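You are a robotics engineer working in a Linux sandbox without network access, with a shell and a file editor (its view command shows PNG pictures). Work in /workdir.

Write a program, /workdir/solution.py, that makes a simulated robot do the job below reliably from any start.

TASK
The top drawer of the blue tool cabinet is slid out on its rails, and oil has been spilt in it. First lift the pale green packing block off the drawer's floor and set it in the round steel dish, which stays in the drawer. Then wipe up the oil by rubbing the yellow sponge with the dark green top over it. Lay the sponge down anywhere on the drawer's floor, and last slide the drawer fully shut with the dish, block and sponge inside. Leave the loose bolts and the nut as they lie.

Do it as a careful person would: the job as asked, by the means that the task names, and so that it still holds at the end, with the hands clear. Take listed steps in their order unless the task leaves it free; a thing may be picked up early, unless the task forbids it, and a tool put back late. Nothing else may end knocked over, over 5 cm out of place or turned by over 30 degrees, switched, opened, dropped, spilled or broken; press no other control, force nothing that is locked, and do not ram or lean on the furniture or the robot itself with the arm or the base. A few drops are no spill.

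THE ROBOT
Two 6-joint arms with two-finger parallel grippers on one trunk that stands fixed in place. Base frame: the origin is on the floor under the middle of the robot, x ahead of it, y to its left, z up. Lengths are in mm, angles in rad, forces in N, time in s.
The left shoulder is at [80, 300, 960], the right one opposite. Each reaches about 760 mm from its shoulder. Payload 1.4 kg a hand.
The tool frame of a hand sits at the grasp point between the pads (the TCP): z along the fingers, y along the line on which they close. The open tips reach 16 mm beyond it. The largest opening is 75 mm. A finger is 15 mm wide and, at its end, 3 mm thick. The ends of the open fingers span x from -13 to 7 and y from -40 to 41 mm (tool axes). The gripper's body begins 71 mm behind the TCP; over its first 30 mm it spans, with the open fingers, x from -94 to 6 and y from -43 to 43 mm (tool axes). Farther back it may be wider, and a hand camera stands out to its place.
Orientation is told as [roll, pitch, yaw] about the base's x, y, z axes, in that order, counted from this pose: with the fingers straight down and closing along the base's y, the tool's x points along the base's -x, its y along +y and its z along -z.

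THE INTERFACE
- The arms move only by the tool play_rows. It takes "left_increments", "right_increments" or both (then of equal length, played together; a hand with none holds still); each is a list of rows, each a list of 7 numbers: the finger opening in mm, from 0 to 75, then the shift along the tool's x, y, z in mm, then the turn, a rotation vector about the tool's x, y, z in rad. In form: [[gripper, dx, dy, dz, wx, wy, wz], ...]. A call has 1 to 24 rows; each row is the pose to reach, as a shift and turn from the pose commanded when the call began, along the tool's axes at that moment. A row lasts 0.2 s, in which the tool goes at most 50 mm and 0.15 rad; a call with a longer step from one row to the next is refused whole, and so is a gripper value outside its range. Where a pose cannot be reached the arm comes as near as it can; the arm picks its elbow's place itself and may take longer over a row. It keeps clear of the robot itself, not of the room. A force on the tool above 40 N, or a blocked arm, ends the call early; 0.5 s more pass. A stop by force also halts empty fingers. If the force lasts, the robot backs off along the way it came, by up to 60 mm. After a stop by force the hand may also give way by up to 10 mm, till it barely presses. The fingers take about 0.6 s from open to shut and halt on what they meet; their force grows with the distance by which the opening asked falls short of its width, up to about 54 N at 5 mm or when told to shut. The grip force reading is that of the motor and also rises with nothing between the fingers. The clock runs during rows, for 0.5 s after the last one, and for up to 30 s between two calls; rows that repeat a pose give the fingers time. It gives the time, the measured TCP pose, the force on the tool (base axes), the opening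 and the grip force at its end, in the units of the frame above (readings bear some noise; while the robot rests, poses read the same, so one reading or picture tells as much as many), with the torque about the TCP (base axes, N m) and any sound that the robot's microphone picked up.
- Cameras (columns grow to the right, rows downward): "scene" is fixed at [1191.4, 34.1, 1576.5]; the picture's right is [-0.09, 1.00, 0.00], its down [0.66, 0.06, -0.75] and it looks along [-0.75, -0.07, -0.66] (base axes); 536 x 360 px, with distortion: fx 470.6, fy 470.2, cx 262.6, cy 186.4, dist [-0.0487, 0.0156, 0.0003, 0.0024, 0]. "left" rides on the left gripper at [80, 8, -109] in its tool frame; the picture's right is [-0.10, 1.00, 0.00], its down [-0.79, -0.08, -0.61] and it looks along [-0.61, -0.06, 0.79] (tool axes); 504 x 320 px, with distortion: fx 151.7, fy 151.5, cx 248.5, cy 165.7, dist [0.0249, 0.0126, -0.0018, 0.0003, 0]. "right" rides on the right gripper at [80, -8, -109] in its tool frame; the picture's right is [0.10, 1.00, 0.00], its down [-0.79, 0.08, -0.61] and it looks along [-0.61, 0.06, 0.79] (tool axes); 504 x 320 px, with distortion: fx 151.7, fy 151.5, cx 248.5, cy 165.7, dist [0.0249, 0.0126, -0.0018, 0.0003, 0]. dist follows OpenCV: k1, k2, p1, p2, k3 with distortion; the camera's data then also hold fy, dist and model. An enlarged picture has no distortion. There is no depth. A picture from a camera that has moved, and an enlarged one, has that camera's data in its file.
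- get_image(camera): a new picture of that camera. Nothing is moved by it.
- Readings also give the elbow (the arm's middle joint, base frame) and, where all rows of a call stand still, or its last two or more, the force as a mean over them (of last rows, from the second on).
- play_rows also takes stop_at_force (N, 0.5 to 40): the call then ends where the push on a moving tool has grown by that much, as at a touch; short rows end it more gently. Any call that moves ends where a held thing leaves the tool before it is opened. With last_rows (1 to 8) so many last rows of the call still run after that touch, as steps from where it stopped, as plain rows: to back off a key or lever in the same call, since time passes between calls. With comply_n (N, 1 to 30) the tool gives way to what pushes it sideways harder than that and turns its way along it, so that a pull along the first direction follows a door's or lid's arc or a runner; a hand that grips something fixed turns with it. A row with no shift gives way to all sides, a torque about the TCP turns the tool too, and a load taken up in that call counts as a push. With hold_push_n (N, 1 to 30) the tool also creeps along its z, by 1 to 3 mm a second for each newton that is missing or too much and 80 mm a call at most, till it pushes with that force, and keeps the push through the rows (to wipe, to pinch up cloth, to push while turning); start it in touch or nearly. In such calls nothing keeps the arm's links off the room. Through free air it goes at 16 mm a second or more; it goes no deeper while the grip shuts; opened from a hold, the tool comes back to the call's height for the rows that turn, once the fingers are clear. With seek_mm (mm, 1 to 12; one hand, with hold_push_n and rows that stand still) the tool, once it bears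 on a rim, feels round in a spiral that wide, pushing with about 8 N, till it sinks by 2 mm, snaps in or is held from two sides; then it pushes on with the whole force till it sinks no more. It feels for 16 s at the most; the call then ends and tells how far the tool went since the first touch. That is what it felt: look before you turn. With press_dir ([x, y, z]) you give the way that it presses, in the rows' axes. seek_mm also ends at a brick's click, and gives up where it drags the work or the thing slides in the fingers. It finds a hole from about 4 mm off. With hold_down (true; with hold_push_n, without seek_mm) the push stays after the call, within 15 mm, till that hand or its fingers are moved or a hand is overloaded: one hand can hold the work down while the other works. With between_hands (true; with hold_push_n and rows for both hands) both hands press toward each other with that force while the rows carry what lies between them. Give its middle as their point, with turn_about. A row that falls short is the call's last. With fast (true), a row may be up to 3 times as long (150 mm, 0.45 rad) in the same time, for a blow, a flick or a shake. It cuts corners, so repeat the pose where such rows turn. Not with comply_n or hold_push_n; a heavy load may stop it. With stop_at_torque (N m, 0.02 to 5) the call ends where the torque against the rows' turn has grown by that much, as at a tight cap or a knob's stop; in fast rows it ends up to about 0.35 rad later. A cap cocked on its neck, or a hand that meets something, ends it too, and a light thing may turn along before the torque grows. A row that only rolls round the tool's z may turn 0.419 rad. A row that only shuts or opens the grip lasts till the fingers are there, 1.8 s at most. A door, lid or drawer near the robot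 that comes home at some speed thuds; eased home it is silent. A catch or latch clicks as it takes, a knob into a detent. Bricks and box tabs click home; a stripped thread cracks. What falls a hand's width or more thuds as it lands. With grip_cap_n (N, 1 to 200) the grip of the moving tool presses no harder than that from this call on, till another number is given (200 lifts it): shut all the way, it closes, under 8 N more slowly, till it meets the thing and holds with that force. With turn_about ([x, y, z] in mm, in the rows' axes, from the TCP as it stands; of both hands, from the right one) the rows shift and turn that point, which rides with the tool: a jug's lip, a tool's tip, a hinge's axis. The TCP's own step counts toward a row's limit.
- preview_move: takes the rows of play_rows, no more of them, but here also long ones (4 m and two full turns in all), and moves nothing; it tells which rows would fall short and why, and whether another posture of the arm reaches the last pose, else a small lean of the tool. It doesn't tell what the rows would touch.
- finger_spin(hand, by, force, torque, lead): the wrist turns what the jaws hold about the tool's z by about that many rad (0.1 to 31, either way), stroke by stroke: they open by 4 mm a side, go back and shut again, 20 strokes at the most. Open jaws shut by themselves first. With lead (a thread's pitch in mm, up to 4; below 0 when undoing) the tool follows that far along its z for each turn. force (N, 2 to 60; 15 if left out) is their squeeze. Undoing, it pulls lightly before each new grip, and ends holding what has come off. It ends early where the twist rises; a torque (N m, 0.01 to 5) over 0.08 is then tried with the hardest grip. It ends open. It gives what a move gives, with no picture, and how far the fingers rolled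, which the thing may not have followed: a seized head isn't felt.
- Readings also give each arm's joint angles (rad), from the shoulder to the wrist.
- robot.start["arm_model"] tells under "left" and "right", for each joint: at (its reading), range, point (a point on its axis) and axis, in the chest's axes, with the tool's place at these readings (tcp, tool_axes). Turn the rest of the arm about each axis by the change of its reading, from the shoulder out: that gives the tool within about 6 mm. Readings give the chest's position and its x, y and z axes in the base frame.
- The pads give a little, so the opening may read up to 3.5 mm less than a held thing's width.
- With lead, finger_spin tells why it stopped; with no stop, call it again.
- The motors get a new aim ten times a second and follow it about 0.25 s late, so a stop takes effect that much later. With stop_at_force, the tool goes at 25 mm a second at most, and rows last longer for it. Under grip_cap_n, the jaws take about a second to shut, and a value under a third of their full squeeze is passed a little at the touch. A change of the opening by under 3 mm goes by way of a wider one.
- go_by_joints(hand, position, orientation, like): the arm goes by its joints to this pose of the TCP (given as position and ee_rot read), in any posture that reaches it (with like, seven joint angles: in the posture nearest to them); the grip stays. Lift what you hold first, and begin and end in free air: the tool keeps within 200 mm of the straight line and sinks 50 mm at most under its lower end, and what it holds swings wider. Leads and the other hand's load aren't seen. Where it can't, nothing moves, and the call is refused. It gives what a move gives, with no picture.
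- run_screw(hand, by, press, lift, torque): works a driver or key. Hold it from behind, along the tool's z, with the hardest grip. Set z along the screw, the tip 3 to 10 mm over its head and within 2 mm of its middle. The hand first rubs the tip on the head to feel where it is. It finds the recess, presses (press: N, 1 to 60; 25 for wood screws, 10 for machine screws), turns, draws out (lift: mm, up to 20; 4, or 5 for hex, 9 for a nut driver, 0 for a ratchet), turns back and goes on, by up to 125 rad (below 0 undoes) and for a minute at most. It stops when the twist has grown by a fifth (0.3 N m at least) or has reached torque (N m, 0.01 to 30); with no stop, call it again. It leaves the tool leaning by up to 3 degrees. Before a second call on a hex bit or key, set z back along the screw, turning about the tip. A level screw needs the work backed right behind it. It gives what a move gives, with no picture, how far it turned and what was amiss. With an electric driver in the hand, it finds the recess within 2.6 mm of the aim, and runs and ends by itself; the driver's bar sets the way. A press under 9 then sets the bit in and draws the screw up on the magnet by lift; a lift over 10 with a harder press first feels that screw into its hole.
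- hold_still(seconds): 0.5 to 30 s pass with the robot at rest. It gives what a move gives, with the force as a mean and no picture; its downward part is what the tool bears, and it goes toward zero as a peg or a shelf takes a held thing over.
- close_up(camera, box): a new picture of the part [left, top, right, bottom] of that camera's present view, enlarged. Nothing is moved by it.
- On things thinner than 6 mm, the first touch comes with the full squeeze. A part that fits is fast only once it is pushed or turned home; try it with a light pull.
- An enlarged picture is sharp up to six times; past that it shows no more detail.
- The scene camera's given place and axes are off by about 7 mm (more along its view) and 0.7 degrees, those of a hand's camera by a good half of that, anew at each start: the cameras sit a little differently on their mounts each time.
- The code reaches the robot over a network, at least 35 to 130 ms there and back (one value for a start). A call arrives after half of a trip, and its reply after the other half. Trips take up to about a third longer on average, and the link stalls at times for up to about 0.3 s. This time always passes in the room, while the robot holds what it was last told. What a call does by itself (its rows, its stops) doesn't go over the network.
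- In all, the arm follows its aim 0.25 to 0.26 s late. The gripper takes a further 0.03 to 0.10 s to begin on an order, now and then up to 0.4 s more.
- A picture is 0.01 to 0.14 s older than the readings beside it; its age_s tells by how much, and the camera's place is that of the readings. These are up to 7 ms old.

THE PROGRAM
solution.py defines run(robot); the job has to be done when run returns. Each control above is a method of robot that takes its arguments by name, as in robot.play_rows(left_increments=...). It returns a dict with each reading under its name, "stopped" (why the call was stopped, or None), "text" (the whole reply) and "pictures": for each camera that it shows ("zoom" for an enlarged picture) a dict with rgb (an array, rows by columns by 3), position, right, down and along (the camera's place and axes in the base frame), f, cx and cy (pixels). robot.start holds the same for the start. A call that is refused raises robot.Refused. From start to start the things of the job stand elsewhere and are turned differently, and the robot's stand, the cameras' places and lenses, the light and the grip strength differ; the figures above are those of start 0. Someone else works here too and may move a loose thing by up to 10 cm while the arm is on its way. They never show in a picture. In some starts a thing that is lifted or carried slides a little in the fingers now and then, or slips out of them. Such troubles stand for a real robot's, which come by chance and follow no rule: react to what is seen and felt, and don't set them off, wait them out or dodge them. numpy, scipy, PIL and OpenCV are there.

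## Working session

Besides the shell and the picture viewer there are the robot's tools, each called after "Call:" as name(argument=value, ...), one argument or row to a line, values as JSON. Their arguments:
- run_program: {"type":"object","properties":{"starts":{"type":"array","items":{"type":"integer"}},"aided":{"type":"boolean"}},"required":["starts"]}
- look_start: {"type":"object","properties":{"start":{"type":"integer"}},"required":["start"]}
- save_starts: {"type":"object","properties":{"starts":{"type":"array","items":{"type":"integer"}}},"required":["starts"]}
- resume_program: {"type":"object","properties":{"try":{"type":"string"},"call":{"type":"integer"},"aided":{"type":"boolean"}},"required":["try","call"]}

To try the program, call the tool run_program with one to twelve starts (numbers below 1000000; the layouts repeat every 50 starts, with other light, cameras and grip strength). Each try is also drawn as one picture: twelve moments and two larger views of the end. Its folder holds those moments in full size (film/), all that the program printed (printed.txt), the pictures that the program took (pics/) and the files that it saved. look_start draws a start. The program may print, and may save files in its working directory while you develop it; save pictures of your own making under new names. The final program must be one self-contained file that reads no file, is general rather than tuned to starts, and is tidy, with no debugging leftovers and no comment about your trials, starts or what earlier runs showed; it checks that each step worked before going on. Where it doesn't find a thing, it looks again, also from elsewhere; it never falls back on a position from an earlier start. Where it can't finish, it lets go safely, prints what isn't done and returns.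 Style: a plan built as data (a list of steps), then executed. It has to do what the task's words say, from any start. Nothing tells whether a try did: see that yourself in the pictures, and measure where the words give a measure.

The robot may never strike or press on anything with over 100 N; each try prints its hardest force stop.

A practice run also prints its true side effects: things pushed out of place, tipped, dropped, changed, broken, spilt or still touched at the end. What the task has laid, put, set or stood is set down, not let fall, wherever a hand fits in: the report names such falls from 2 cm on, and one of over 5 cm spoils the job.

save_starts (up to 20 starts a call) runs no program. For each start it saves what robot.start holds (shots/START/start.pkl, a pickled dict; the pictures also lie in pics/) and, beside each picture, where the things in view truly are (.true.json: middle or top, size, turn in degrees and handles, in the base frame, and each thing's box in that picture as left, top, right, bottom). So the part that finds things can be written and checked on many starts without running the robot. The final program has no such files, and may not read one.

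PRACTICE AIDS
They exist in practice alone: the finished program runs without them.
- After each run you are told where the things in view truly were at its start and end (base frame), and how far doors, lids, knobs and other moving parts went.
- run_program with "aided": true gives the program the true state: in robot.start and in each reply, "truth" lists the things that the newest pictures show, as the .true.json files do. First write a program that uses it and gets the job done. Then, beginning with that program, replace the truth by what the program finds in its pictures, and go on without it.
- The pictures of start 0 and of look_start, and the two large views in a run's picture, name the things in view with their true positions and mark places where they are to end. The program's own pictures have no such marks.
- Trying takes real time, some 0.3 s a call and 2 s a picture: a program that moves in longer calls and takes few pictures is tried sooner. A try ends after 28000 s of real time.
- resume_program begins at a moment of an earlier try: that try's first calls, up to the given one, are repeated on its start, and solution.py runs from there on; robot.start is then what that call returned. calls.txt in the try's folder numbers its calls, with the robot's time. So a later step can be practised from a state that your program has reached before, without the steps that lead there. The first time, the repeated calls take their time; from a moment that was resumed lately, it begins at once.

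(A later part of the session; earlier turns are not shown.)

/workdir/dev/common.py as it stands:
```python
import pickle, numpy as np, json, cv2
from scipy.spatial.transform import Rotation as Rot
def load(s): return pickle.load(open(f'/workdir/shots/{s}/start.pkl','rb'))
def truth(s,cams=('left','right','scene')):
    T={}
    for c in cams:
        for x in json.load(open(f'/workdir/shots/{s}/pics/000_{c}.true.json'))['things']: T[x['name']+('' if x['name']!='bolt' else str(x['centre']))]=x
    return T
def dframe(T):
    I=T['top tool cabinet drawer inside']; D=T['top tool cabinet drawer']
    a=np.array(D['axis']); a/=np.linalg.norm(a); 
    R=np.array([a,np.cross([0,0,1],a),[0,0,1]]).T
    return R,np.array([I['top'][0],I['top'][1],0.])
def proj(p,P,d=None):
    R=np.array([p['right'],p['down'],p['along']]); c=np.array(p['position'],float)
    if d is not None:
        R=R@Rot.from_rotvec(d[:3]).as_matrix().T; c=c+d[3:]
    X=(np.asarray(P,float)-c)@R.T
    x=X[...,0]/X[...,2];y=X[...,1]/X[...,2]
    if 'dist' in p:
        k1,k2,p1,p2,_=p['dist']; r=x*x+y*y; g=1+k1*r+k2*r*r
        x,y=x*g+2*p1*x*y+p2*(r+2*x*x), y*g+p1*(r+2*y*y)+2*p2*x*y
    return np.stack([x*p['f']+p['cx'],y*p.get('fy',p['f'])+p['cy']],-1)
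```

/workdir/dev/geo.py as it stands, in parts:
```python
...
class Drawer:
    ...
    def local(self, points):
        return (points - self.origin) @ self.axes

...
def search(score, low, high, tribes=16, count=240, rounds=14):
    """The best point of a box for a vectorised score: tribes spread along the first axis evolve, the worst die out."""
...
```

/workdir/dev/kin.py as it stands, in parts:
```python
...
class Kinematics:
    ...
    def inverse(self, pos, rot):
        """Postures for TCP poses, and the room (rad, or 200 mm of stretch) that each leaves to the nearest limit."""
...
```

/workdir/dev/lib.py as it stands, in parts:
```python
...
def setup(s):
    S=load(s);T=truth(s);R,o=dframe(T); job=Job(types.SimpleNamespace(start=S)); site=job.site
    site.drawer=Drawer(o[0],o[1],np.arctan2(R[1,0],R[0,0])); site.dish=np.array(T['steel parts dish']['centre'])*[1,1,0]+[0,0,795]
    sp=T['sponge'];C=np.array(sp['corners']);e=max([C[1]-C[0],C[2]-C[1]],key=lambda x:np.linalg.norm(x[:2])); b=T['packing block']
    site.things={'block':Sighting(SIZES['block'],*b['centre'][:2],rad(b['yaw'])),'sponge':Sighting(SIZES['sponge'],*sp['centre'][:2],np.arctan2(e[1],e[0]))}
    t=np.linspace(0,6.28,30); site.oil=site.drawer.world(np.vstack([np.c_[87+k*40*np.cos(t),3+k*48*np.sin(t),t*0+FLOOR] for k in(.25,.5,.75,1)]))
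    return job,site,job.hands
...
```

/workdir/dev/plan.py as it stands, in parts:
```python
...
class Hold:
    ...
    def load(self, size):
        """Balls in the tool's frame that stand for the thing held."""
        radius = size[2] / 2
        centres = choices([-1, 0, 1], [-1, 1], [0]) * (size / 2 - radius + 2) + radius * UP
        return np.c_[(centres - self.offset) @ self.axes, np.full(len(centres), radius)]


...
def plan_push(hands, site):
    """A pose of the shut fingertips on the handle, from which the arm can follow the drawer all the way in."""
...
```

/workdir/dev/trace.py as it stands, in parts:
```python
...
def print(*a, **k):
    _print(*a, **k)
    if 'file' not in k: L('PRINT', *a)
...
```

```bash
cd /workdir; for r in 033_start0 033_start10 033_start26 033_start39 041_start18 041_start43 043_start53 043_start54 043_start57 043_start84; do n=$(grep -n plan_push runs/$r/log.txt | head -1 | cut -d: -f1); tail -n +$n runs/$r/log.txt | python -c "
import sys,re,ast
L=sys.stdin.read().split('\n'); print('$r'[2:],re.sub(r'.*s \[','[',L[0]).replace(', ',','),end=' ')
for l in L[1:22]:
    if 'play' not in l: break
    a=[ast.literal_eval(x) for x in re.findall(r'\[-?\d+, [^\]]*\]',l)]
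    if a[0][2]>190: break
    print(f'{a[0][0]}/{a[0][2]}/{round((a[2][0]**2+a[2][1]**2)**.5)},{a[2][2]}'+('!' if 'heard' in l else '')+('B' if 'blocked' in l else ''),end=' ')
print(L[1].split()[2])"; done; ls runs/043_start54/film runs/043_start54/pics | tail -22 | tr '\n' ' '
```

```text
3_start0 [267,-176,125] tilt 53 roll -7 ease 19.7 307/121/3,0 312/125/8,-2 270/122/6,1 231/122/6,0 193/123/8,-1 153/127/7,-3 112/128/2,-3 71/130/7,0 30/130/4,1 -11/131/7,3 -55/126/9,2 -72/125/5,0 -79/124/7,0 -88/123/7,-1 -109/128/4,-1! -111/127/10,1 -66/122/4,0 -65/168/1,-4 l
3_start10 [271,-95,120] tilt 74 roll -1 ease 20.0 317/120/2,5 260/116/6,1 221/117/5,2 182/118/8,0 144/118/7,1 106/119/8,2 66/119/8,1 26/120/8,1 -14/121/12,0 -53/121/9,0 -70/121/10,-1 -81/122/9,1 -96/133/6,0 -104/135/16,3! -105/133/29,10 -62/101/6,-2 -59/144/1,-4 -61/150/0,-3 l
3_start26 [268,82,125] tilt 53 roll 5 ease 19.9 314/125/1,1 312/122/6,-2 269/120/12,1 231/120/9,-1 195/121/8,-2 156/127/8,-1 114/128/8,-1 73/128/9,-1 34/128/5,0 -4/128/6,-1 -46/128/4,0 -74/128/10,0 -86/127/7,0 -108/132/6,-1! -115/138/8,2 -117/138/13,6 -75/113/6,-1 -73/157/1,-3 -75/164/4,-4 r
3_start39 [267,-173,125] tilt 53 roll -6 ease 19.6 315/126/6,-1 313/127/3,1 259/119/6,0 229/120/6,0 194/122/6,-4 153/130/9,-1 110/130/10,-1 69/130/5,-1 28/130/4,1 -10/130/5,1 -52/130/6,0 -77/129/5,2 -86/126/7,2 -95/123/8,2 -116/121/6,-1! -117/121/8,0 -71/123/6,0 -70/167/2,-2 -71/174/3,-4 l
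1_start18 [268,-106,125] tilt 53 roll -5 ease 19.9 313/124/10,0 268/118/10,1 231/118/9,-2 197/118/8,-5 162/118/10,-7 128/119/10,-11 61/167/3,-2 16/138/6,-1 -23/123/1,1 -50/119/8,1 -70/120/7,0 -78/122/9,-2 -88/124/11,-1 -99/125/5,0 -109/124/10,-2 -116/125/9,-2 -126/126/8,-1 -139/127/10,-1 -145/126/13,0 -146/126/16,2 -117/129/5,1 l
1_start43 [268,-97,125] tilt 53 roll -5 ease 20.0 320/130/7,-1 315/127/1,0 264/117/8,1 228/117/9,-3 191/126/9,-1 148/136/9,-1 103/136/6,0 58/135/5,2 16/134/4,5 -26/132/9,4 -69/129/9,5 -79/128/10,5 -87/128/6,5 -99/115/1,2! -101/100/3,1 -53/92/5,0 -51/139/1,-3 l
3_start53 [266,-188,125] tilt 51 roll -6 ease 19.5 306/122/5,0 312/125/7,-1 262/122/10,0 231/124/10,0 193/123/6,-1 155/127/4,-1 113/130/7,-1 74/132/9,0 31/132/7,1 -9/133/7,-1 -54/131/6,1 -75/127/5,3 -85/122/7,2 -92/120/7,1 -100/118/4,2 -115/121/2,0 -119/124/9,-1! -78/131/8,0 -76/177/1,-3 l
3_start54 [268,-202,125] tilt 54 roll -5 ease 19.9 309/126/4,0 315/126/0,2 268/118/6,1 231/118/6,-3 195/118/8,-3 156/121/8,-6 121/121/10,-7 84/121/8,-7 38/138/4,-5 -19/159/6,-1 -61/151/7,5 -80/149/8,8 -97/147/9,11 -114/146/6,14 -138/151/1,1!B l
3_start57 [268,-100,125] tilt 53 roll -5 ease 20.0 317/130/1,0 315/125/6,-1 270/118/8,0 232/118/6,-4 196/126/4,-3 153/128/4,-4 113/128/7,-1 72/129/4,-2 33/130/4,-2 -10/136/6,0 -58/136/6,1 -75/135/8,4 -91/128/5,1 -97/108/3,0! -98/112/4,-2 -50/113/4,0 -48/159/2,-4 l
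3_start84 [268,83,125] tilt 53 roll 6 ease 19.9 314/126/6,-2 313/128/7,-2 272/120/7,1 236/120/8,-2 197/125/8,-2 158/129/10,-2 116/131/10,-2 75/131/6,2 33/132/8,-1 -9/132/4,1 -51/127/10,2 -74/125/5,3 -82/121/10,0 -89/122/4,2 -107/124/2,0! -109/123/9,0 -67/122/5,0 -66/169/2,-2 r
227_scene.json 227_scene.png 230_right.json 230_right.png 233_right.json 233_right.png 248_scene.json 248_scene.png 252_left.json 252_left.png 260_left.json 260_left.png 284_scene.json 284_scene.png 285_scene.json 285_scene.png 286_scene.json 286_scene.png 306_scene.json 306_scene.png 316_scene.json 316_scene.png 
```

```bash
cd /workdir/dev; cat > z10.py <<'E'
from lib import *
import glob,re
out=[]
for p in sorted(glob.glob('/workdir/runs/0[34][13]_*/moves.pkl')):
    best=None
    for x in pickle.load(open(p,'rb')):
        m=re.search(x['side']+r'_joint angles: (\[.*\])',x['text'])
        if m:
            q=eval(m.group(1))
            if best is None or q[3]>best[0][3]: best=(q,'body' in x['text'],x['side'],x['after'][0].round())
    if best and best[0][3]>2.35: print(p.split('/')[3],best)
for lim in (3.05,2.75,2.65,2.55):
  for s in (12,0,26,1,4):
    job,site,H=setup(s)
    for h in H: h.kin.limits[2,1]=lim
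    h,pos,rot,e=plan_push(H,site); o=site.drawer.axes[:,0]
    print(lim,s,h.side,site.drawer.local(pos).round(),round(deg(np.arccos(-rot[2,2]))),round(e,1),h.kin.inverse(pos+45*o,rot)[0].round(2),h.kin.inverse(pos-400*o,rot)[1].round(2))
E
python z10.py
```

```text
033_start10 ([1.056, -0.541, 0.0, 2.862, -0.127, 2.615, 0.571], False, 'left', array([286., 167., 929.]))
043_start62 ([1.033, -0.45, 0.0, 2.852, -0.199, 2.583, 0.545], True, 'left', array([293., 161., 920.]))
043_start78 ([0.979, -0.457, 0.0, 2.864, -0.229, 2.559, 0.522], True, 'left', array([300., 170., 920.]))
3.05 12 left [271. -68. 915.] 73 20.0 [-1.08 -0.41  2.89 -0.28  1.06 -0.59] 0.19
3.05 0 left [ 267. -163.  920.] 52 19.6 [-1.39  0.69  1.26  1.25  0.9  -1.77] 0.69
3.05 26 right [268.  79. 920.] 53 19.9 [ 1.28  0.68  1.27  1.25 -0.93  1.76] 0.5
3.05 1 left [268. -97. 920.] 53 19.9 [-1.28  0.69  1.26  1.25  0.93 -1.76] 0.5
3.05 4 left [ 268. -197.  920.] 53 19.9 [-1.28  0.69  1.26  1.25  0.92 -1.76] 0.49
2.75 12 left [271. -36. 915.] 73 20.0 [-1.17 -0.17  2.67 -0.01  1.2  -0.89] 0.11
2.75 0 left [ 267. -163.  920.] 52 19.6 [-1.39  0.69  1.26  1.25  0.9  -1.77] 0.69
2.75 26 right [268.  77. 920.] 53 20.0 [ 1.28  0.69  1.26  1.25 -0.93  1.75] 0.5
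2.75 1 left [268. -97. 920.] 53 19.9 [-1.28  0.69  1.26  1.25  0.93 -1.76] 0.5
2.75 4 left [ 268. -197.  920.] 53 19.9 [-1.28  0.69  1.26  1.25  0.92 -1.76] 0.49
2.65 12 left [271. -28. 914.] 74 20.0 [-1.2  -0.08  2.59  0.11  1.26 -1.03] 0.09
2.65 0 left [ 267. -163.  920.] 52 19.6 [-1.4   0.69  1.26  1.25  0.91 -1.77] 0.7
2.65 26 right [268.  79. 920.] 53 19.9 [ 1.28  0.68  1.27  1.25 -0.93  1.76] 0.5
2.65 1 left [268. -97. 920.] 53 19.9 [-1.28  0.69  1.26  1.25  0.93 -1.76] 0.5
2.65 4 left [ 268. -197.  920.] 53 19.9 [-1.28  0.69  1.26  1.25  0.92 -1.76] 0.49
2.55 12 left [270. -32. 914.] 75 20.0 [-1.2  -0.03  2.51  0.35  1.29 -1.33] 0.07
2.55 0 left [ 267. -163.  920.] 51 19.6 [-1.39  0.69  1.26  1.25  0.89 -1.77] 0.69
2.55 26 right [268.  80. 920.] 53 20.0 [ 1.28  0.68  1.28  1.25 -0.93  1.77] 0.51
2.55 1 left [268. -99. 920.] 53 19.9 [-1.28  0.69  1.27  1.25  0.93 -1.76] 0.5
2.55 4 left [ 268. -196.  920.] 54 20.0 [-1.28  0.69  1.26  1.24  0.94 -1.77] 0.5
```

View /workdir/runs/043_start62/film.png

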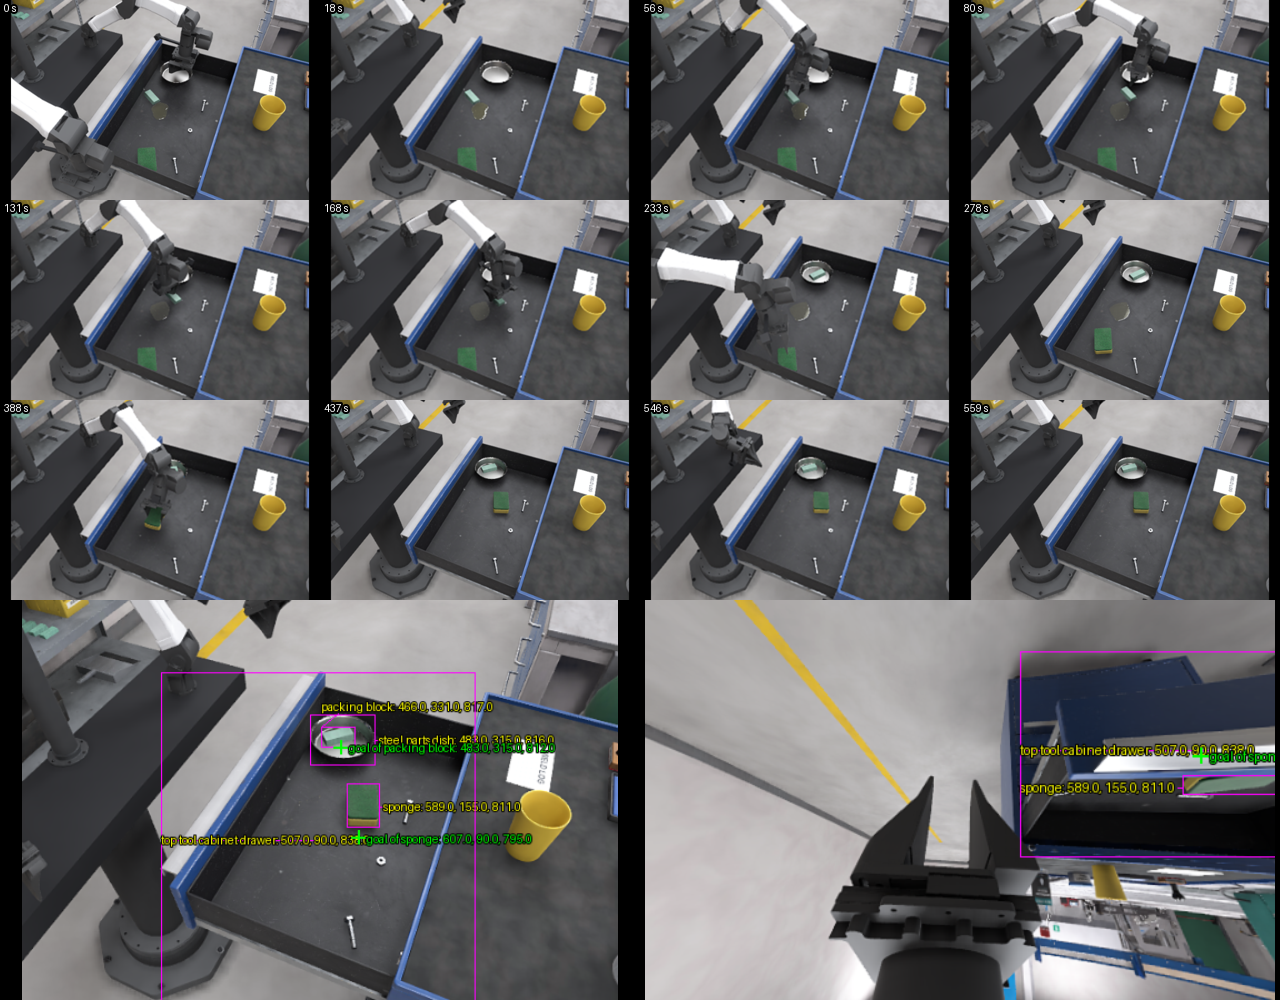

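```bash
cd /workdir/dev; wc -l kin.py geo.py see.py arm.py plan.py job.py; cat arm.py
```

```text
   87 kin.py
  111 geo.py
  365 see.py
  182 arm.py
  368 plan.py
  457 job.py
 1570 total


class Setback(Exception):
    """A step went wrong; it may be tried afresh."""


class Impasse(Exception):
    """A step can't be done with care, however often it is tried."""


class Hand:
    """One arm. Its poses are told in the scene camera's frame, from which its readings differ by `shift`."""

    def __init__(self, robot, side):
        self.robot, self.side, self.kin = robot, side, Kinematics(robot.start, side)
        self.opening, self.load, self.parked = OPEN, None, False
        self.shift, self.mount = np.zeros(3), np.zeros(3)
        self.note(robot.start)

    def note(self, reply):
        pos, self.rot = tool_pose(reply, self.side)
        self.pos, self.force = pos - self.shift, np.array(reply[self.side + "_force"])
        self.width, self.text = reply[self.side + "_width"], reply.get("text", "")

    def register(self, change):
        self.shift, self.pos, self.kin.base = self.shift + change, self.pos - change, self.kin.base - change

    def outline(self):
        """Groups of balls that enclose the fingers, the gripper, what it holds, its camera and the arm."""
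        balls, count = hand_balls(self.width), len(FINGER)
        groups = [balls[:count], balls[count:2 * count], balls[2 * count:-4], balls[-4:]]
        groups[:0] = [] if self.load is None else [self.load]
        joints = self.kin.joints(self.kin.inverse(self.pos, self.rot)[0])
        return ([np.c_[group[:, :3] @ self.rot.T + self.pos, group[:, 3]] for group in groups]
                + [np.c_[joints[i:i + 2], [42, 42]] for i in range(3)])

    def view(self):
        view = View(self.robot.get_image(camera=self.side)["pictures"][self.side])
        view = view.corrected(np.zeros(3), self.rot @ self.mount - self.shift)
        view.cover(self.outline()[:-4], 2)
        return view

    def clearance(self, obstacles, pos, rot, opening, landing=True):
        """Per pose: the least gap (mm) to the obstacles, and the room (rad) left in the joints.

        In a landing the fingertips and what they hold may come down to the floor."""
        balls = hand_balls(opening)
        may_land = balls[:, 2] > -30
        if self.load is not None:
            balls, may_land = np.vstack([balls, self.load]), np.r_[may_land, [True] * len(self.load)]
        posture, room = self.kin.inverse(pos, rot)
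        _, elbow, pitch, wrist = np.moveaxis(self.kin.joints(posture), -2, 0)
        arm = np.stack([wrist, pitch, 0.7 * pitch + 0.3 * elbow], -2)
        points = np.concatenate([pos[..., None, :] + balls[:, :3] @ np.swapaxes(rot, -1, -2), arm], -2)
        floor = np.where(np.r_[may_land & landing, [False] * 3], np.inf, points[..., 2] - FLOOR)
        sizes = np.r_[balls[:, 3] + 0.05 * np.linalg.norm(balls[:, [0, 2]], axis=1), [ARM_RADIUS] * 3]
        return (np.minimum(obstacles.distance(points), floor) - sizes).min(-1), room

    def play(self, positions, rotations=None, push=None, **options):
        """Pass through these poses, pressing down with `push` newtons (below 0: pulling up) if given."""
        positions = np.atleast_2d(positions)
        rotations = np.broadcast_to(self.rot if rotations is None else rotations, (len(positions), 3, 3))
        positions = self.kin.within_reach(positions, rotations)
        pos, rot, self.parked = self.pos, self.rot, False
        for first in range(0, len(positions), 24):
            places, axes = positions[first:first + 24], rotations[first:first + 24]
            rows = np.c_[np.full(len(places), self.opening), (places - pos) @ rot, Rotation.from_matrix(rot.T @ axes).as_rotvec()]
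            if push:
                options.update(hold_push_n=abs(push), press_dir=(-np.sign(push) * UP @ rot).tolist())
            reply = self.robot.play_rows(**{self.side + "_increments": rows.tolist()}, **options)
            self.note(reply)
            if reply["stopped"]:
                raise Setback(f"the {self.side} arm stopped: {reply['stopped']}")
            pos, rot = places[-1], axes[-1]

    def line(self, pos, rot=None, step=15.0, **options):
        spin = Rotation.from_matrix((self.rot if rot is None else rot) @ self.rot.T).as_rotvec()
        count = int(max(np.linalg.norm(pos - self.pos) / step, np.linalg.norm(spin) * 180 / step)) + 1
        share = np.arange(1, count + 1)[:, None] / count
        self.play(self.pos + share * (pos - self.pos), turn(share * spin) @ self.rot, **options)

    def settle(self, pos, rot, within=1.5):
        """Go to a pose and work off what friction and sag leave of the way."""
        for _ in range(5):
            self.line(pos, rot, step=5)
            if np.linalg.norm((pos - self.pos) * [1, 1, 0.5]) < within:
                break

    def rise(self, height):
        goal, rot = self.pos + height * UP, self.rot
        for _ in range(3):
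            if goal[2] - self.pos[2] > 5:
                self.line(goal, rot, step=7)

    def touch_down(self):
        """Sink until the hand, or what it holds, bears lightly on something."""
        for _ in range(8):
            height = self.pos[2]
            self.play([self.pos] * 7, push=3)
            if height - self.pos[2] < 6:
                break

    def slide(self, goals, rot, force):
        """Press down and follow the goals in short steps, unless the fingers stick fast or slip off what they press on."""
        self.play([self.pos] * 6, push=force)
        level, lead = self.pos[2], np.zeros(3)
        for goal in np.repeat(goals, 12, axis=0):
            way = (goal - self.pos) * LEVEL
            if np.linalg.norm(way) > 7 and self.pos[2] > level - 9 and np.linalg.norm(lead) < 50:
                aim = self.pos + way * min(1, 20 / np.linalg.norm(way))
                self.line(aim, rot, step=4.1, push=force)
                lead += (aim - self.pos) * LEVEL
        self.line(self.pos - 0.8 * lead, step=5)

    def withdraw(self, obstacles):
        """Take the weight off the fingers and draw them back lengthways, since a soft thing clings to rising fingers."""
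        level = self.pos[2]
        for _ in range(6):
            if self.pos[2] < level + 2:
                self.line(self.pos + 10 * UP, step=5.1)
        places = self.pos - 38 * self.rot[:, 2] * [[1, 1, 1], [0.5, 0.5, 1], [0, 0, 1]]
        gap, _ = self.clearance(obstacles, places, np.tile(self.rot, (3, 1, 1)), self.width)
        self.line(places[np.argmax(np.minimum(gap, 10) + [2, 1, 0])], step=5)

    def grip(self, opening, force=200):
        self.opening = opening
        self.play([self.pos] * 6, grip_cap_n=force)

    def route(self, obstacles, goal, margin=25.0):
        """Go to a posture by the joints, with the shoulder raised wherever the way would pass too near."""
        here = self.kin.inverse(self.pos, self.rot)[0]
        share, lifts = np.linspace(0, 1, 31), np.arange(0, 0.7, 0.01)
        direct, raised = here + share[:, None] * (goal - here), np.array([0, -1, 0, 0, 0, 0])
        poses = self.kin.forward(direct[:, None] + lifts[:, None] * raised)
        gap = self.clearance(obstacles, *poses, max(self.opening, self.width), landing=False)[0]
        along = np.r_[0, np.cumsum(np.linalg.norm(np.diff(poses[0][:, 0], axis=0), axis=1))]
        need = np.minimum(margin, np.minimum(gap[0, 0] + 0.25 * along, gap[-1, 0] + 0.25 * (along[-1] - along)) - 3)
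        lift = np.where(gap < need[:, None], lifts + lifts[1], 0).max(1)
        lift = np.minimum(np.maximum.accumulate(lift), np.maximum.accumulate(lift[::-1])[::-1])
        path = np.vstack([here, direct + lift[:, None] * raised, goal])
        pos, rot = self.kin.forward(path)
        turned = Rotation.from_matrix(rot[1:] @ np.swapaxes(rot[:-1], 1, 2)).magnitude()
        rows = np.r_[0, np.cumsum(np.maximum(np.linalg.norm(np.diff(pos, axis=0), axis=1) / margin, turned / 0.1))]
        at = np.linspace(0, rows[-1], int(rows[-1]) + 3)[1:]
        self.play(*self.kin.forward(np.stack([np.interp(at, rows, joint) for joint in path.T], 1)))

    def go(self, obstacles, pos, rot, margin=25.0, within=4.0):
        self.route(obstacles, self.kin.inverse(pos, rot)[0], margin)
        if np.linalg.norm(pos - self.pos) > within:
            self.settle(pos, rot, within)

    def standoff(self, obstacles, pos, rot, height):
        """The position nearest to `height` above a pose that leaves a wide gap all round."""
        side = np.arange(-60, 61, 12)
        shifts = np.stack(np.meshgrid(side, side, np.arange(0, 150, 10)), -1).reshape(-1, 3)
        places = pos + height * UP + shifts
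        gap, room = self.clearance(obstacles, places, np.tile(rot, (len(places), 1, 1)), max(self.opening, self.width))
        return places[np.argmax(6 * np.minimum(gap, 28) + 1500 * np.minimum(room, 0) - np.linalg.norm(shifts, axis=1))]

    def rest_posture(self, wrist=1.1):
        return np.array([0.3 if self.side == "left" else -0.3, -0.45, 2.0, wrist, 0, 0])

    def park(self, obstacles):
        """Rise clear of whatever is at the fingers, and go where the arm hides nothing."""
        if not self.parked:
            self.rise(50)
            self.route(obstacles, self.rest_posture())
            self.parked = True

    def calibrate(self, obstacles):
        """Learn how the camera sits on its mount, from the shut fingers seen against the ceiling."""
        self.opening = 0.0
        for wrist in (0.0, -0.3, 0.3):
            self.route(obstacles, self.rest_posture(wrist))
            view = self.view()
            offset = find_tips(view, self.pos + self.rot @ [7, 0, 15])
            if offset is not None:
                self.mount -= offset @ view.axes[:2] @ self.rot
                break
        self.opening = OPEN
        self.route(obstacles, self.rest_posture())
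        self.parked = True
```

```bash
cd /workdir/dev; cat plan.py
```

```text
PAD = np.array([[x, y, z] for y in (-0.5, 0.5) for z, back in ((16, -11), (6, -16), (-4, -22), (-14, -30))
                for x in np.linspace(back, 7, 4)])
SAFE, PEEK = 4.0, 45.0


# A grip is chosen among rows of (yaw, pitch, roll, shift lengthways, shift across) in the frame of the thing.
Grip = collections.namedtuple("Grip", "opening height bite force rows")
Press = collections.namedtuple("Press", "opening depth force stroke trail lean span scales")
GRIPS = {"block": Grip(54.0, 1, 5, 20, choices([0, np.pi], np.linspace(-0.85, 0.85, 35), [0], [-8, 0, 8], [0])),
         "sponge": Grip(OPEN, 6, 24, 8, choices([0, np.pi], np.linspace(-0.85, 0.85, 19), [-0.12, 0, 0.12], [-16, -8, 0, 8, 16], [0]))}
PRESSES = {"block": Press(0.0, 1, 5, 170, [8, 4], 0.58, np.array([np.pi, 0.8, 0.6, 14, 3]), [0.35, 0.3, 6, 2]),
           "sponge": Press(30.0, 12, 4, 105, [15, 11], 1.0, np.array([np.pi, 1.0, 0.5, 20, 9]), [0.45, 0.12, 6, 3])}


class Hold:
    """Poses of a hand in the frame of the thing that it takes, whose origin lies on the floor."""

    def __init__(self, offset, axes, opening):
        self.offset, self.axes, self.opening = offset, axes, opening

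    @classmethod
    def of(cls, rows, opening, height, bite):
        """With the fingertips at a height, and the lowest `bite` of the pads centred on each row's shift."""
        axes = tool_axes(*rows[:, :3].T)
        pad = PAD @ np.swapaxes(axes, 1, 2)
        weight = np.maximum(pad[..., 2:].min(1, keepdims=True) + bite - pad[..., 2:], 0)
        middle = (weight * pad).sum(1) / weight.sum(1)
        return cls(np.c_[rows[:, 3:] - middle[:, :2], height + tip_depth(axes, opening)], axes, opening)

    def __getitem__(self, index):
        return Hold(self.offset[index], self.axes[index], self.opening)

    def at(self, centre, axes):
        pos = centre + apply(axes, self.offset)
        return pos, np.broadcast_to(axes @ self.axes, pos.shape + (3,)).copy()

    def load(self, size):
        """Balls in the tool's frame that stand for the thing held."""
        radius = size[2] / 2
        centres = choices([-1, 0, 1], [-1, 1], [0]) * (size / 2 - radius + 2) + radius * UP
        return np.c_[(centres - self.offset) @ self.axes, np.full(len(centres), radius)]


def comfort(hand, obstacles, pos, rot, opening, rise=40.0):
    """The gap round a hand that comes down to a pose; below SAFE, and falling steeply, where it can't."""
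    gap, room = hand.clearance(obstacles, pos, rot, opening)
    room = np.minimum(room, hand.kin.inverse(pos + rise * UP, rot)[1])
    return np.minimum(gap, 15) + 2 * np.minimum(gap - SAFE, 0) + 600 * np.minimum(room, 0) + 60 * np.minimum(room - 0.1, 0)


def strain(values, scales):
    return np.square(values / np.asarray(scales)).sum(-1)


def drawback(hand, site, name, pos, rot):
    """What speaks against these poses at a thing: like turns were tried where it lies, or a wall hides it from the hand's camera."""
    thing, drawer = site.things[name], site.drawer
    stale = sum(np.maximum(1 - np.linalg.norm(rot - tried, axis=(-2, -1)) / 0.5, 0) for side, centre, tried in site.tried
                if side == hand.side and np.linalg.norm(centre - thing.centre) < 20)
    eye = drawer.local(pos + 55 * UP + apply(rot, CAMERA))[..., None, :]
    top = drawer.local(thing.world(choices([-0.3, 0.3], [-0.3, 0.3], [1]) * thing.size))
    return 6 * stale + 20 * np.maximum(blocked(eye, top, drawer.boxes()[:len(SLIDING) + 1]).mean(-1) - 0.25, 0)


def best_of(hands, rate, low, high):
    """The hand and the point of a box with the best merit, and their comfort; `rate` gives both."""
    found = [(*search(lambda x: rate(hand, x)[0], low, high), hand) for hand in hands]
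    x, _, hand = max(found, key=lambda entry: entry[1])
    return hand, x[None], rate(hand, x[None])[1][0]


def in_dish(site, x):
    """Poses of the block on the dish's floor, from its turn, two tilts and a shift."""
    axes = turn(np.c_[x[:, 1:3], 0 * x[:, 0]]) @ about_z(x[:, 0]) @ site.things["block"].axes
    return site.dish + np.c_[x[:, 3:5], DISH_BASE + np.abs(axes[:, 2, :2]) @ SIZES["block"][:2] / 2], axes


def dish_comfort(hand, site, hold, x):
    """The comfort of setting the block in the dish in these ways, and what speaks against each."""
    pos, rot = hold.at(*in_dish(site, x))
    return comfort(hand, site.obstacles("block"), pos + 4 * UP, rot, 48.0, 51), strain(x, [1.8, 0.17, 0.17, 8, 8])


def plan_block_place(hand, hold, site):
    def rate(hand, x):
        ease, cost = dish_comfort(hand, site, hold, x)
        return ease - cost, ease

    span = np.array([np.pi, 0.35, 0.35, 14, 14])
    _, x, ease = best_of([hand], rate, -span, span)
    centre, axes = in_dish(site, x)
    return *hold.at(centre[0], axes[0]), ease


def wipe_lanes(site):
    """Where the sponge's middle goes: lanes across the drawer, from the innermost outward, each with its two ends."""
    oil, lanes = site.drawer.local(site.oil), []
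    middle, half = (oil[:, 0].min() + oil[:, 0].max()) / 2, max(np.ptp(oil[:, 0]) / 2 - 18, 8)
    for u in middle + np.linspace(-half, half, int(half / 9) + 2):
        band = oil[np.abs(oil[:, 0] - u) < 20, 1]
        if len(band):
            across = (band.min() + band.max()) / 2 + max(np.ptp(band) / 2 + 3, 35) * np.linspace(-1, 1, 21)
            points = site.drawer.world(choices([min(u, FRONT - site.drawer.slid - 60)], across, [FLOOR]))
            points = points[site.free_floor("sponge", points) > 54]
            lanes += [points[[0, -1]]] if len(points) > 3 else []
    if not lanes:
        raise Setback("the sponge has no room on the oil")
    return np.array(lanes)


def wipe_comfort(hand, site, hold, turns, lanes):
    """The comfort of wiping with the sponge turned by these angles, and what speaks against each."""
    obstacles, axes = site.obstacles("sponge"), about_z(turns) @ site.things["sponge"].axes
    return np.min([comfort(hand, obstacles, *hold.at(end, axes), 45.0, 20) for end in lanes.reshape(-1, 3)], 0), (turns / 1.8) ** 2


def plan_wipe(hand, hold, site):
    """The hand's lanes and its turn for wiping. It trails the sponge behind it, since a pushed sponge jams."""
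    turns, lanes = np.linspace(-np.pi, np.pi, 181), wipe_lanes(site)
    ease, cost = wipe_comfort(hand, site, hold, turns, lanes)
    best = np.argmax(ease - cost)
    lanes, rots = hold.at(lanes, about_z(turns[best]) @ site.things["sponge"].axes)
    middle, rot = lanes.mean((0, 1)), rots[0, 0]
    levers = hand.kin.joints(hand.kin.inverse(middle, rot)[0])[1:3] - middle
    leaning = (levers[:, 2] * [1, 6]) @ levers
    return lanes if leaning @ (lanes[0, 1] - lanes[0, 0]) > 0 else lanes[:, ::-1], rot, ease[best]


class Grasps:
    """The grips of each hand with which the work on a thing can be done, wherever they may take it."""

    def __init__(self, hands, site, name):
        self.site, self.name, self.options = site, name, []
        grip, turns = GRIPS[name], np.linspace(-np.pi, np.pi, 25)
        holds = Hold.of(grip.rows, grip.opening, grip.height, grip.bite)
        for hand in hands:
            if name == "block":
                x, y, _ = hand.kin.base - site.dish
                star = np.array([[0, 0], [1, 0], [0, 1], [-1, 0], [0, -1], [1.6, 0]]) @ [[x, y], [-y, x]] / np.hypot(x, y)
                ways = np.array([[angle, -0.2 * dy, 0.2 * dx, *12 * shift] for angle in turns for dx, dy in star for shift in star])
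                ease, cost = dish_comfort(hand, site, holds[:, None], ways)
            else:
                lanes = wipe_lanes(site)
                ease, cost = wipe_comfort(hand, site, holds[:, None], turns, lanes[[0, len(lanes) // 2, -1]])
            work, merit = ease.max(1), 0.3 * (ease - cost).max(1) - strain(grip.rows[:, 1:4], [0.45, 0.08, 8])
            self.options += [(hand, holds[i], work[i], merit[i]) for i in np.flatnonzero(work > SAFE - 4)]

    def rate(self, options, centres, axes):
        obstacles = self.site.obstacles(self.name)
        return np.array([np.minimum(comfort(hand, obstacles, *hold.at(centres, axes), hold.opening), work + 4)
                         for hand, hold, work, _ in options])

    def best(self):
        """The hand, the hold and their comfort for taking the thing where it lies."""
        thing = self.site.things[self.name]
        ease = self.rate(self.options, thing.centre, thing.axes)
        merit = [merit - drawback(hand, self.site, self.name, *hold.at(thing.centre, thing.axes)) for hand, hold, _, merit in self.options]
        index = np.argmax(ease + 4 * np.minimum(ease - SAFE - 1, 0) + merit)
        return *self.options[index][:2], ease[index]

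    def prospects(self, centres):
        """How well the thing could be taken at these places, though it turned a little on the way."""
        some, axes = self.options[::len(self.options) // 70 + 1], self.site.things[self.name].axes
        merit = 0.4 * np.minimum([[option[3]] for option in some], 0)
        return np.min([(self.rate(some, centres, about_z(slip) @ axes) + merit).max(0) for slip in (-0.1, 0.1)], 0)


def outside(points, name):
    """How far points, told in a thing's frame, lie outside its outline."""
    beyond = np.abs(points[..., :2]) - SIZES[name][:2] / 2
    return np.linalg.norm(np.maximum(beyond, 0), axis=-1) + np.minimum(beyond.max(-1), 0)


def gap_to(points, name, centres, axes):
    """How far a thing's outline stays from the nearest of some points on the floor."""
    return outside((points - centres[:, None]) @ axes, name).min(1)


def footing(site, name, centres, axes):
    """The free floor round a thing's outline."""
    inset = choices([-1, 0, 1], [-1, 0, 1], [0]) * (SIZES[name] / 2 - 10)
    return site.free_floor(name, centres[:, None] + inset @ np.swapaxes(axes, -1, -2)).min(1) - 12


def plan_route(site, name, appeal):
    """The corners of a way along the floor to an appealing place: short, clear of things, and dry for the block."""
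    thing, drawer = site.things[name], site.drawer
    u, v, _ = drawer.local(thing.centre)
    us, vs = np.arange(FACE + 40 + (u - FACE) % 10, FRONT, 10), np.arange((v + SIDE) % 10 - SIDE, SIDE, 10)
    cells = drawer.world(choices(us, vs, [FLOOR]))
    gap = footing(site, name, cells, thing.axes)
    toll = 1 + np.maximum(12 - gap, 0) / 8 + np.maximum(-gap, 0) + np.maximum(40 - site.floor.room(cells, drawer), 0) / 20
    if name == "block":
        dry = gap_to(site.oil[::len(site.oil) // 400 + 1], name, cells, thing.axes)
        toll += np.maximum(14 - dry, 0) / 8 + np.maximum(2 - dry, 0) / 2
    first, second = spatial.KDTree(cells).query_pairs(23, output_type="ndarray").T
    steps = np.linalg.norm(cells[first] - cells[second], axis=1) * (toll[first] + toll[second]) / 2
    start = np.linalg.norm(cells - thing.centre, axis=1).argmin()
    cost, before = csgraph.dijkstra(sparse.csr_matrix((steps, (first, second)), (len(cells),) * 2), False, start, True)
    worth = ndimage.minimum_filter(appeal(cells).reshape(len(us), len(vs)), 3).ravel()
    way = [np.argmax(np.minimum(worth, 12) + 3 * np.minimum(worth - SAFE - 1, 0) - cost / 30 - 2 * toll)]
    while before[way[0]] >= 0:
        way.insert(0, before[way[0]])
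    bends = cv2.approxPolyDP(cells[way, :2].astype(np.float32), 4, False)[:, 0]
    return np.c_[bends, np.full(len(bends), FLOOR)]


def plan_drag(hands, site, name, way, stroke):
    """Fingertips on the trailing part of a thing's top, and the hand's positions for as much of a way as one stroke covers."""
    thing, press, obstacles = site.things[name], PRESSES[name], site.obstacles(name)
    path = np.linspace(way[:-1], way[1:], 17, axis=1)[:, 1:].reshape(-1, 3)
    path = path[np.logical_and.accumulate(np.linalg.norm(path - way[0], axis=1) < stroke)]
    stations = path[np.linspace(0, len(path) - 1, 6).astype(int)[1:]]
    heading = (stations.mean(0) - way[0]) @ thing.axes[:, :2]
    trail = np.r_[0, 0, 0, -heading / np.linalg.norm(heading) * press.trail]

    def holds(x):
        return Hold.of(x + trail, press.opening, thing.size[2] - press.depth, 2)

    def rate(hand, x):
        pos, rot = holds(x).at(thing.centre, thing.axes)
        ease = np.minimum(comfort(hand, obstacles, pos, rot, press.opening), comfort(hand, obstacles, pos + 15 * UP, rot, PEEK))
        along = np.maximum([comfort(hand, obstacles, pos + station - thing.centre, rot, press.opening) for station in stations], -25)
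        cost = drawback(hand, site, name, pos, rot) + strain(x[:, 1:], press.scales)
        cost += 250 * np.maximum(np.arccos(-rot[:, 2, 2]) - press.lean, 0)
        return ease + 4 * np.minimum(ease - SAFE - 1, 0) + along.mean(0) + 0.5 * along.min(0) - cost, ease

    hand, x, ease = best_of(hands, rate, -press.span, press.span)
    places, rots = holds(x)[0].at(path, thing.axes)
    places = places[np.logical_and.accumulate(comfort(hand, obstacles, places, rots, press.opening) > SAFE - 4)]
    return (hand, holds(x)[0], ease), [*places[15:-1:16], *places[-1:]]


def find_snag(site):
    """The sponge's corner that is caught in a wall, with the way out of that wall; None if it lies free."""
    sponge, drawer = site.things["sponge"], site.drawer
    points = sponge.world(choices([-0.5, 0.5], [-0.5, 0.5], [0]) * sponge.size)
    normals = np.array([[1.0, 0, 0], [0, 1, 0], [0, -1, 0]])
    depths = drawer.local(points) @ normals.T - [FRONT - drawer.slid, SIDE, SIDE]
    corner, wall = np.unravel_index(depths.argmax(), depths.shape)
    tries = sum(np.linalg.norm(centre - sponge.centre) < 20 for _, centre, _ in site.tried)
    inward = -drawer.axes @ normals[wall]
    return (points[corner] + depths.max() * inward, inward) if depths.max() > max(1 - 3 * tries, -6) else None


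def plan_pinch(hands, site):
    """A grip across a corner of the sponge, as deep as there is room for."""
    sponge, obstacles, opening = site.things["sponge"], site.obstacles("sponge"), 70.0

    def rate(hand, x):
        hold = Hold.of(x, opening, 6, 24)
        pos, rot = hold.at(sponge.centre, sponge.axes)
        pads = hold.offset[:, None] + PAD * [1, opening + 2, 1] @ np.swapaxes(hold.axes, 1, 2)
        ease = np.minimum(comfort(hand, obstacles, pos, rot, opening), np.maximum(outside(pads, "sponge"), pads[..., 2] - 30).min(1) + 4)
        bite = -outside(x[:, 3:], "sponge")
        cost = drawback(hand, site, "sponge", pos, rot) + strain(x[:, 1:3], [0.6, 0.3])
        cost += 80 * np.maximum(np.arccos(-rot[:, 2, 2]) - 0.9, 0)
        return ease + 6 * np.minimum(ease - SAFE - 1, 0) + 2 * np.minimum(bite, 24) + 4 * np.minimum(bite - 12, 0) - cost, ease

    span = np.array([np.pi, 1.1, 0.6, 45, 30])
    hand, x, ease = best_of(hands, rate, -span, span)
    return hand, Hold.of(x, opening, 6, 24)[0], ease + 2


def plan_tug(hand, site, corner, inward):
    """The next pose of a hand that pulls the sponge up: level with this one, and nearer to being over the caught corner."""

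    def poses(x):
        return corner * LEVEL + hand.pos[2] * UP + x[:, :2] @ [np.cross(UP, inward), inward], turn(x[:, 2:]) @ hand.rot

    def rate(hand, x):
        pos, rot = poses(x)
        ease = comfort(hand, site.obstacles("sponge"), pos, rot, 10.0, 90)
        far = np.maximum(np.linalg.norm(pos - hand.pos, axis=1) - 30, 0) + np.maximum(130 + FLOOR - hand.pos[2] - 1.6 * x[:, 1], 0)
        return 8 * np.minimum(ease, 12) - 0.7 * np.linalg.norm(x[:, :2], axis=1) - 2 * far - 90 * rot[:, 2, 2] - strain(x[:, 2:], 0.1), ease

    _, x, _ = best_of([hand], rate, [-60, 15, -0.2, -0.2, -0.2], [60, 110, 0.2, 0.2, 0.2])
    pos, rot = poses(x)
    return pos[0], rot[0]


def out_of_sight(site, centres, axes):
    """How far short the sponge falls of leaving the spill's place in full view of the scene camera."""
    spill = site.floor.points(site.spill, site.drawer)
    sight, spill = site.view.position - spill.mean(0), spill[::len(spill) // 60 + 1]
    return np.minimum(gap_to(np.vstack([spill, spill + sight * SIZES["sponge"][2] / sight[2]]), "sponge", centres, axes) - 25, 0)


def plan_aside(hand, hold, site, near, leeway):
    """Where to lay the sponge down: near a given place, on floor that is seen to be free, and off the spill's place."""
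    held, drawer = hand.rot @ hold.axes.T, site.drawer
    axes = about_z(np.arctan2(held[1, 0], held[0, 0]))

    def placed(x):
        return drawer.world(np.c_[x[:, 1:], np.full(len(x), FLOOR)]), about_z(x[:, 0]) @ axes

    def rate(hand, x):
        centres, turned = placed(x)
        ease = np.minimum(comfort(hand, site.obstacles("sponge"), *hold.at(centres, turned), hold.opening),
                          footing(site, "sponge", centres, turned) - 6)
        hidden = np.minimum(site.floor.room(centres, drawer) - 50, 0) + out_of_sight(site, centres, turned)
        return ease + 3 * np.minimum(ease - SAFE - 2, 0) + 0.5 * hidden - strain((centres - near) * LEVEL, leeway) - (x[:, 0] / 0.7) ** 2, ease

    _, x, ease = best_of([hand], rate, [-1.9, FACE + 60, 60 - SIDE], [1.9, FRONT - drawer.slid - 35, SIDE - 50])
    centres, turned = placed(x)
    return *hold.at(centres[0], turned[0]), ease


def plan_push(hands, site):
    """A pose of the shut fingertips on the handle, from which the arm can follow the drawer all the way in."""
    drawer, shut = site.drawer, copy.copy(site.drawer)
    shut.slid = TRAVEL

    def poses(x, u):
        rot = tool_axes(drawer.heading + np.pi + x[:, 1], -x[:, 2], x[:, 3])
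        return drawer.world(np.c_[np.full(len(x), u), x[:, 0], np.full(len(x), HANDLE_Z)]) - apply(rot, [-2, 0, TIP]), rot

    def rate(hand, x):
        stations = np.linspace(HANDLE - drawer.slid + 45, HANDLE - TRAVEL - 40, 4)
        room = np.min([hand.kin.inverse(*poses(x, u))[1] for u in stations], 0)
        gap = np.minimum(hand.clearance(site.obstacles(), *poses(x, HANDLE - drawer.slid + 25), 0.0)[0],
                         hand.clearance(Obstacles(shut), *poses(x, HANDLE - TRAVEL + 25), 0.0)[0])
        ease = np.minimum(gap, 20) + 600 * np.minimum(room, 0)
        return ease + 100 * np.minimum(room, 0.25) - strain(x - [0, 0, 0.9, 0], [150, 0.26, 0.17, 0.15]), ease

    hand, x, ease = best_of(hands, rate, [-260, -0.8, 0.6, -0.5], [260, 0.8, 1.3, 0.5])
    pos, rot = poses(x, HANDLE - drawer.slid)
    return hand, pos[0], rot[0], ease


def plan_pull(hands, site):
    """A pose of the shut fingertips just behind the top of the drawer's front, from which the arm can draw it out."""
    drawer = site.drawer

    def poses(x):
        rot, tips = tool_axes(*x[:, :3].T), np.outer(x[:, 3], [0, 1, 0]) + [FRONT - drawer.slid - 35, 0, HANDLE_Z - 8]
        return drawer.world(tips) - apply(rot, [0, 0, TIP]), rot

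    def rate(hand, x):
        pos, rot = poses(x)
        room = hand.kin.inverse(pos + (drawer.slid + 50) * drawer.axes[:, 0], rot)[1]
        ease = comfort(hand, site.obstacles(), pos, rot, 0.0) + 600 * np.minimum(room - 0.05, 0)
        return ease - strain(x[:, 1:], [0.3, 0.3, 150]), ease

    hand, x, ease = best_of(hands, rate, [-np.pi, -0.8, -0.5, -240], [np.pi, 0.8, 0.5, 240])
    pos, rot = poses(x)
    return hand, pos[0], rot[0], ease


def plan_survey(hands, obstacles, spot):
    """A pose from which a hand's camera looks down on a spot."""

    def poses(x):
        rot = tool_axes(*x[:, :3].T)
        return spot + x[:, 3:] - apply(rot, CAMERA), rot

    def rate(hand, x):
        pos, rot = poses(x)
        gap, room = hand.clearance(obstacles, pos, rot, OPEN, landing=False)
        aim = -(apply(rot, [-0.3, 0, 0.95]) * x[:, 3:]).sum(1) / np.linalg.norm(x[:, 3:], axis=1)
        ease = np.minimum(gap, 45) + 600 * np.minimum(room - 0.1, 0)
        return ease + 60 * aim - strain(x[:, 3:], [40, 40, 100]), ease

    hand, x, ease = best_of(hands, rate, [-np.pi, -0.9, -0.6, -200, -200, 220], [np.pi, 0.9, 0.6, 200, 200, 400])
    pos, rot = poses(x)
    return hand, pos[0], rot[0], ease
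```

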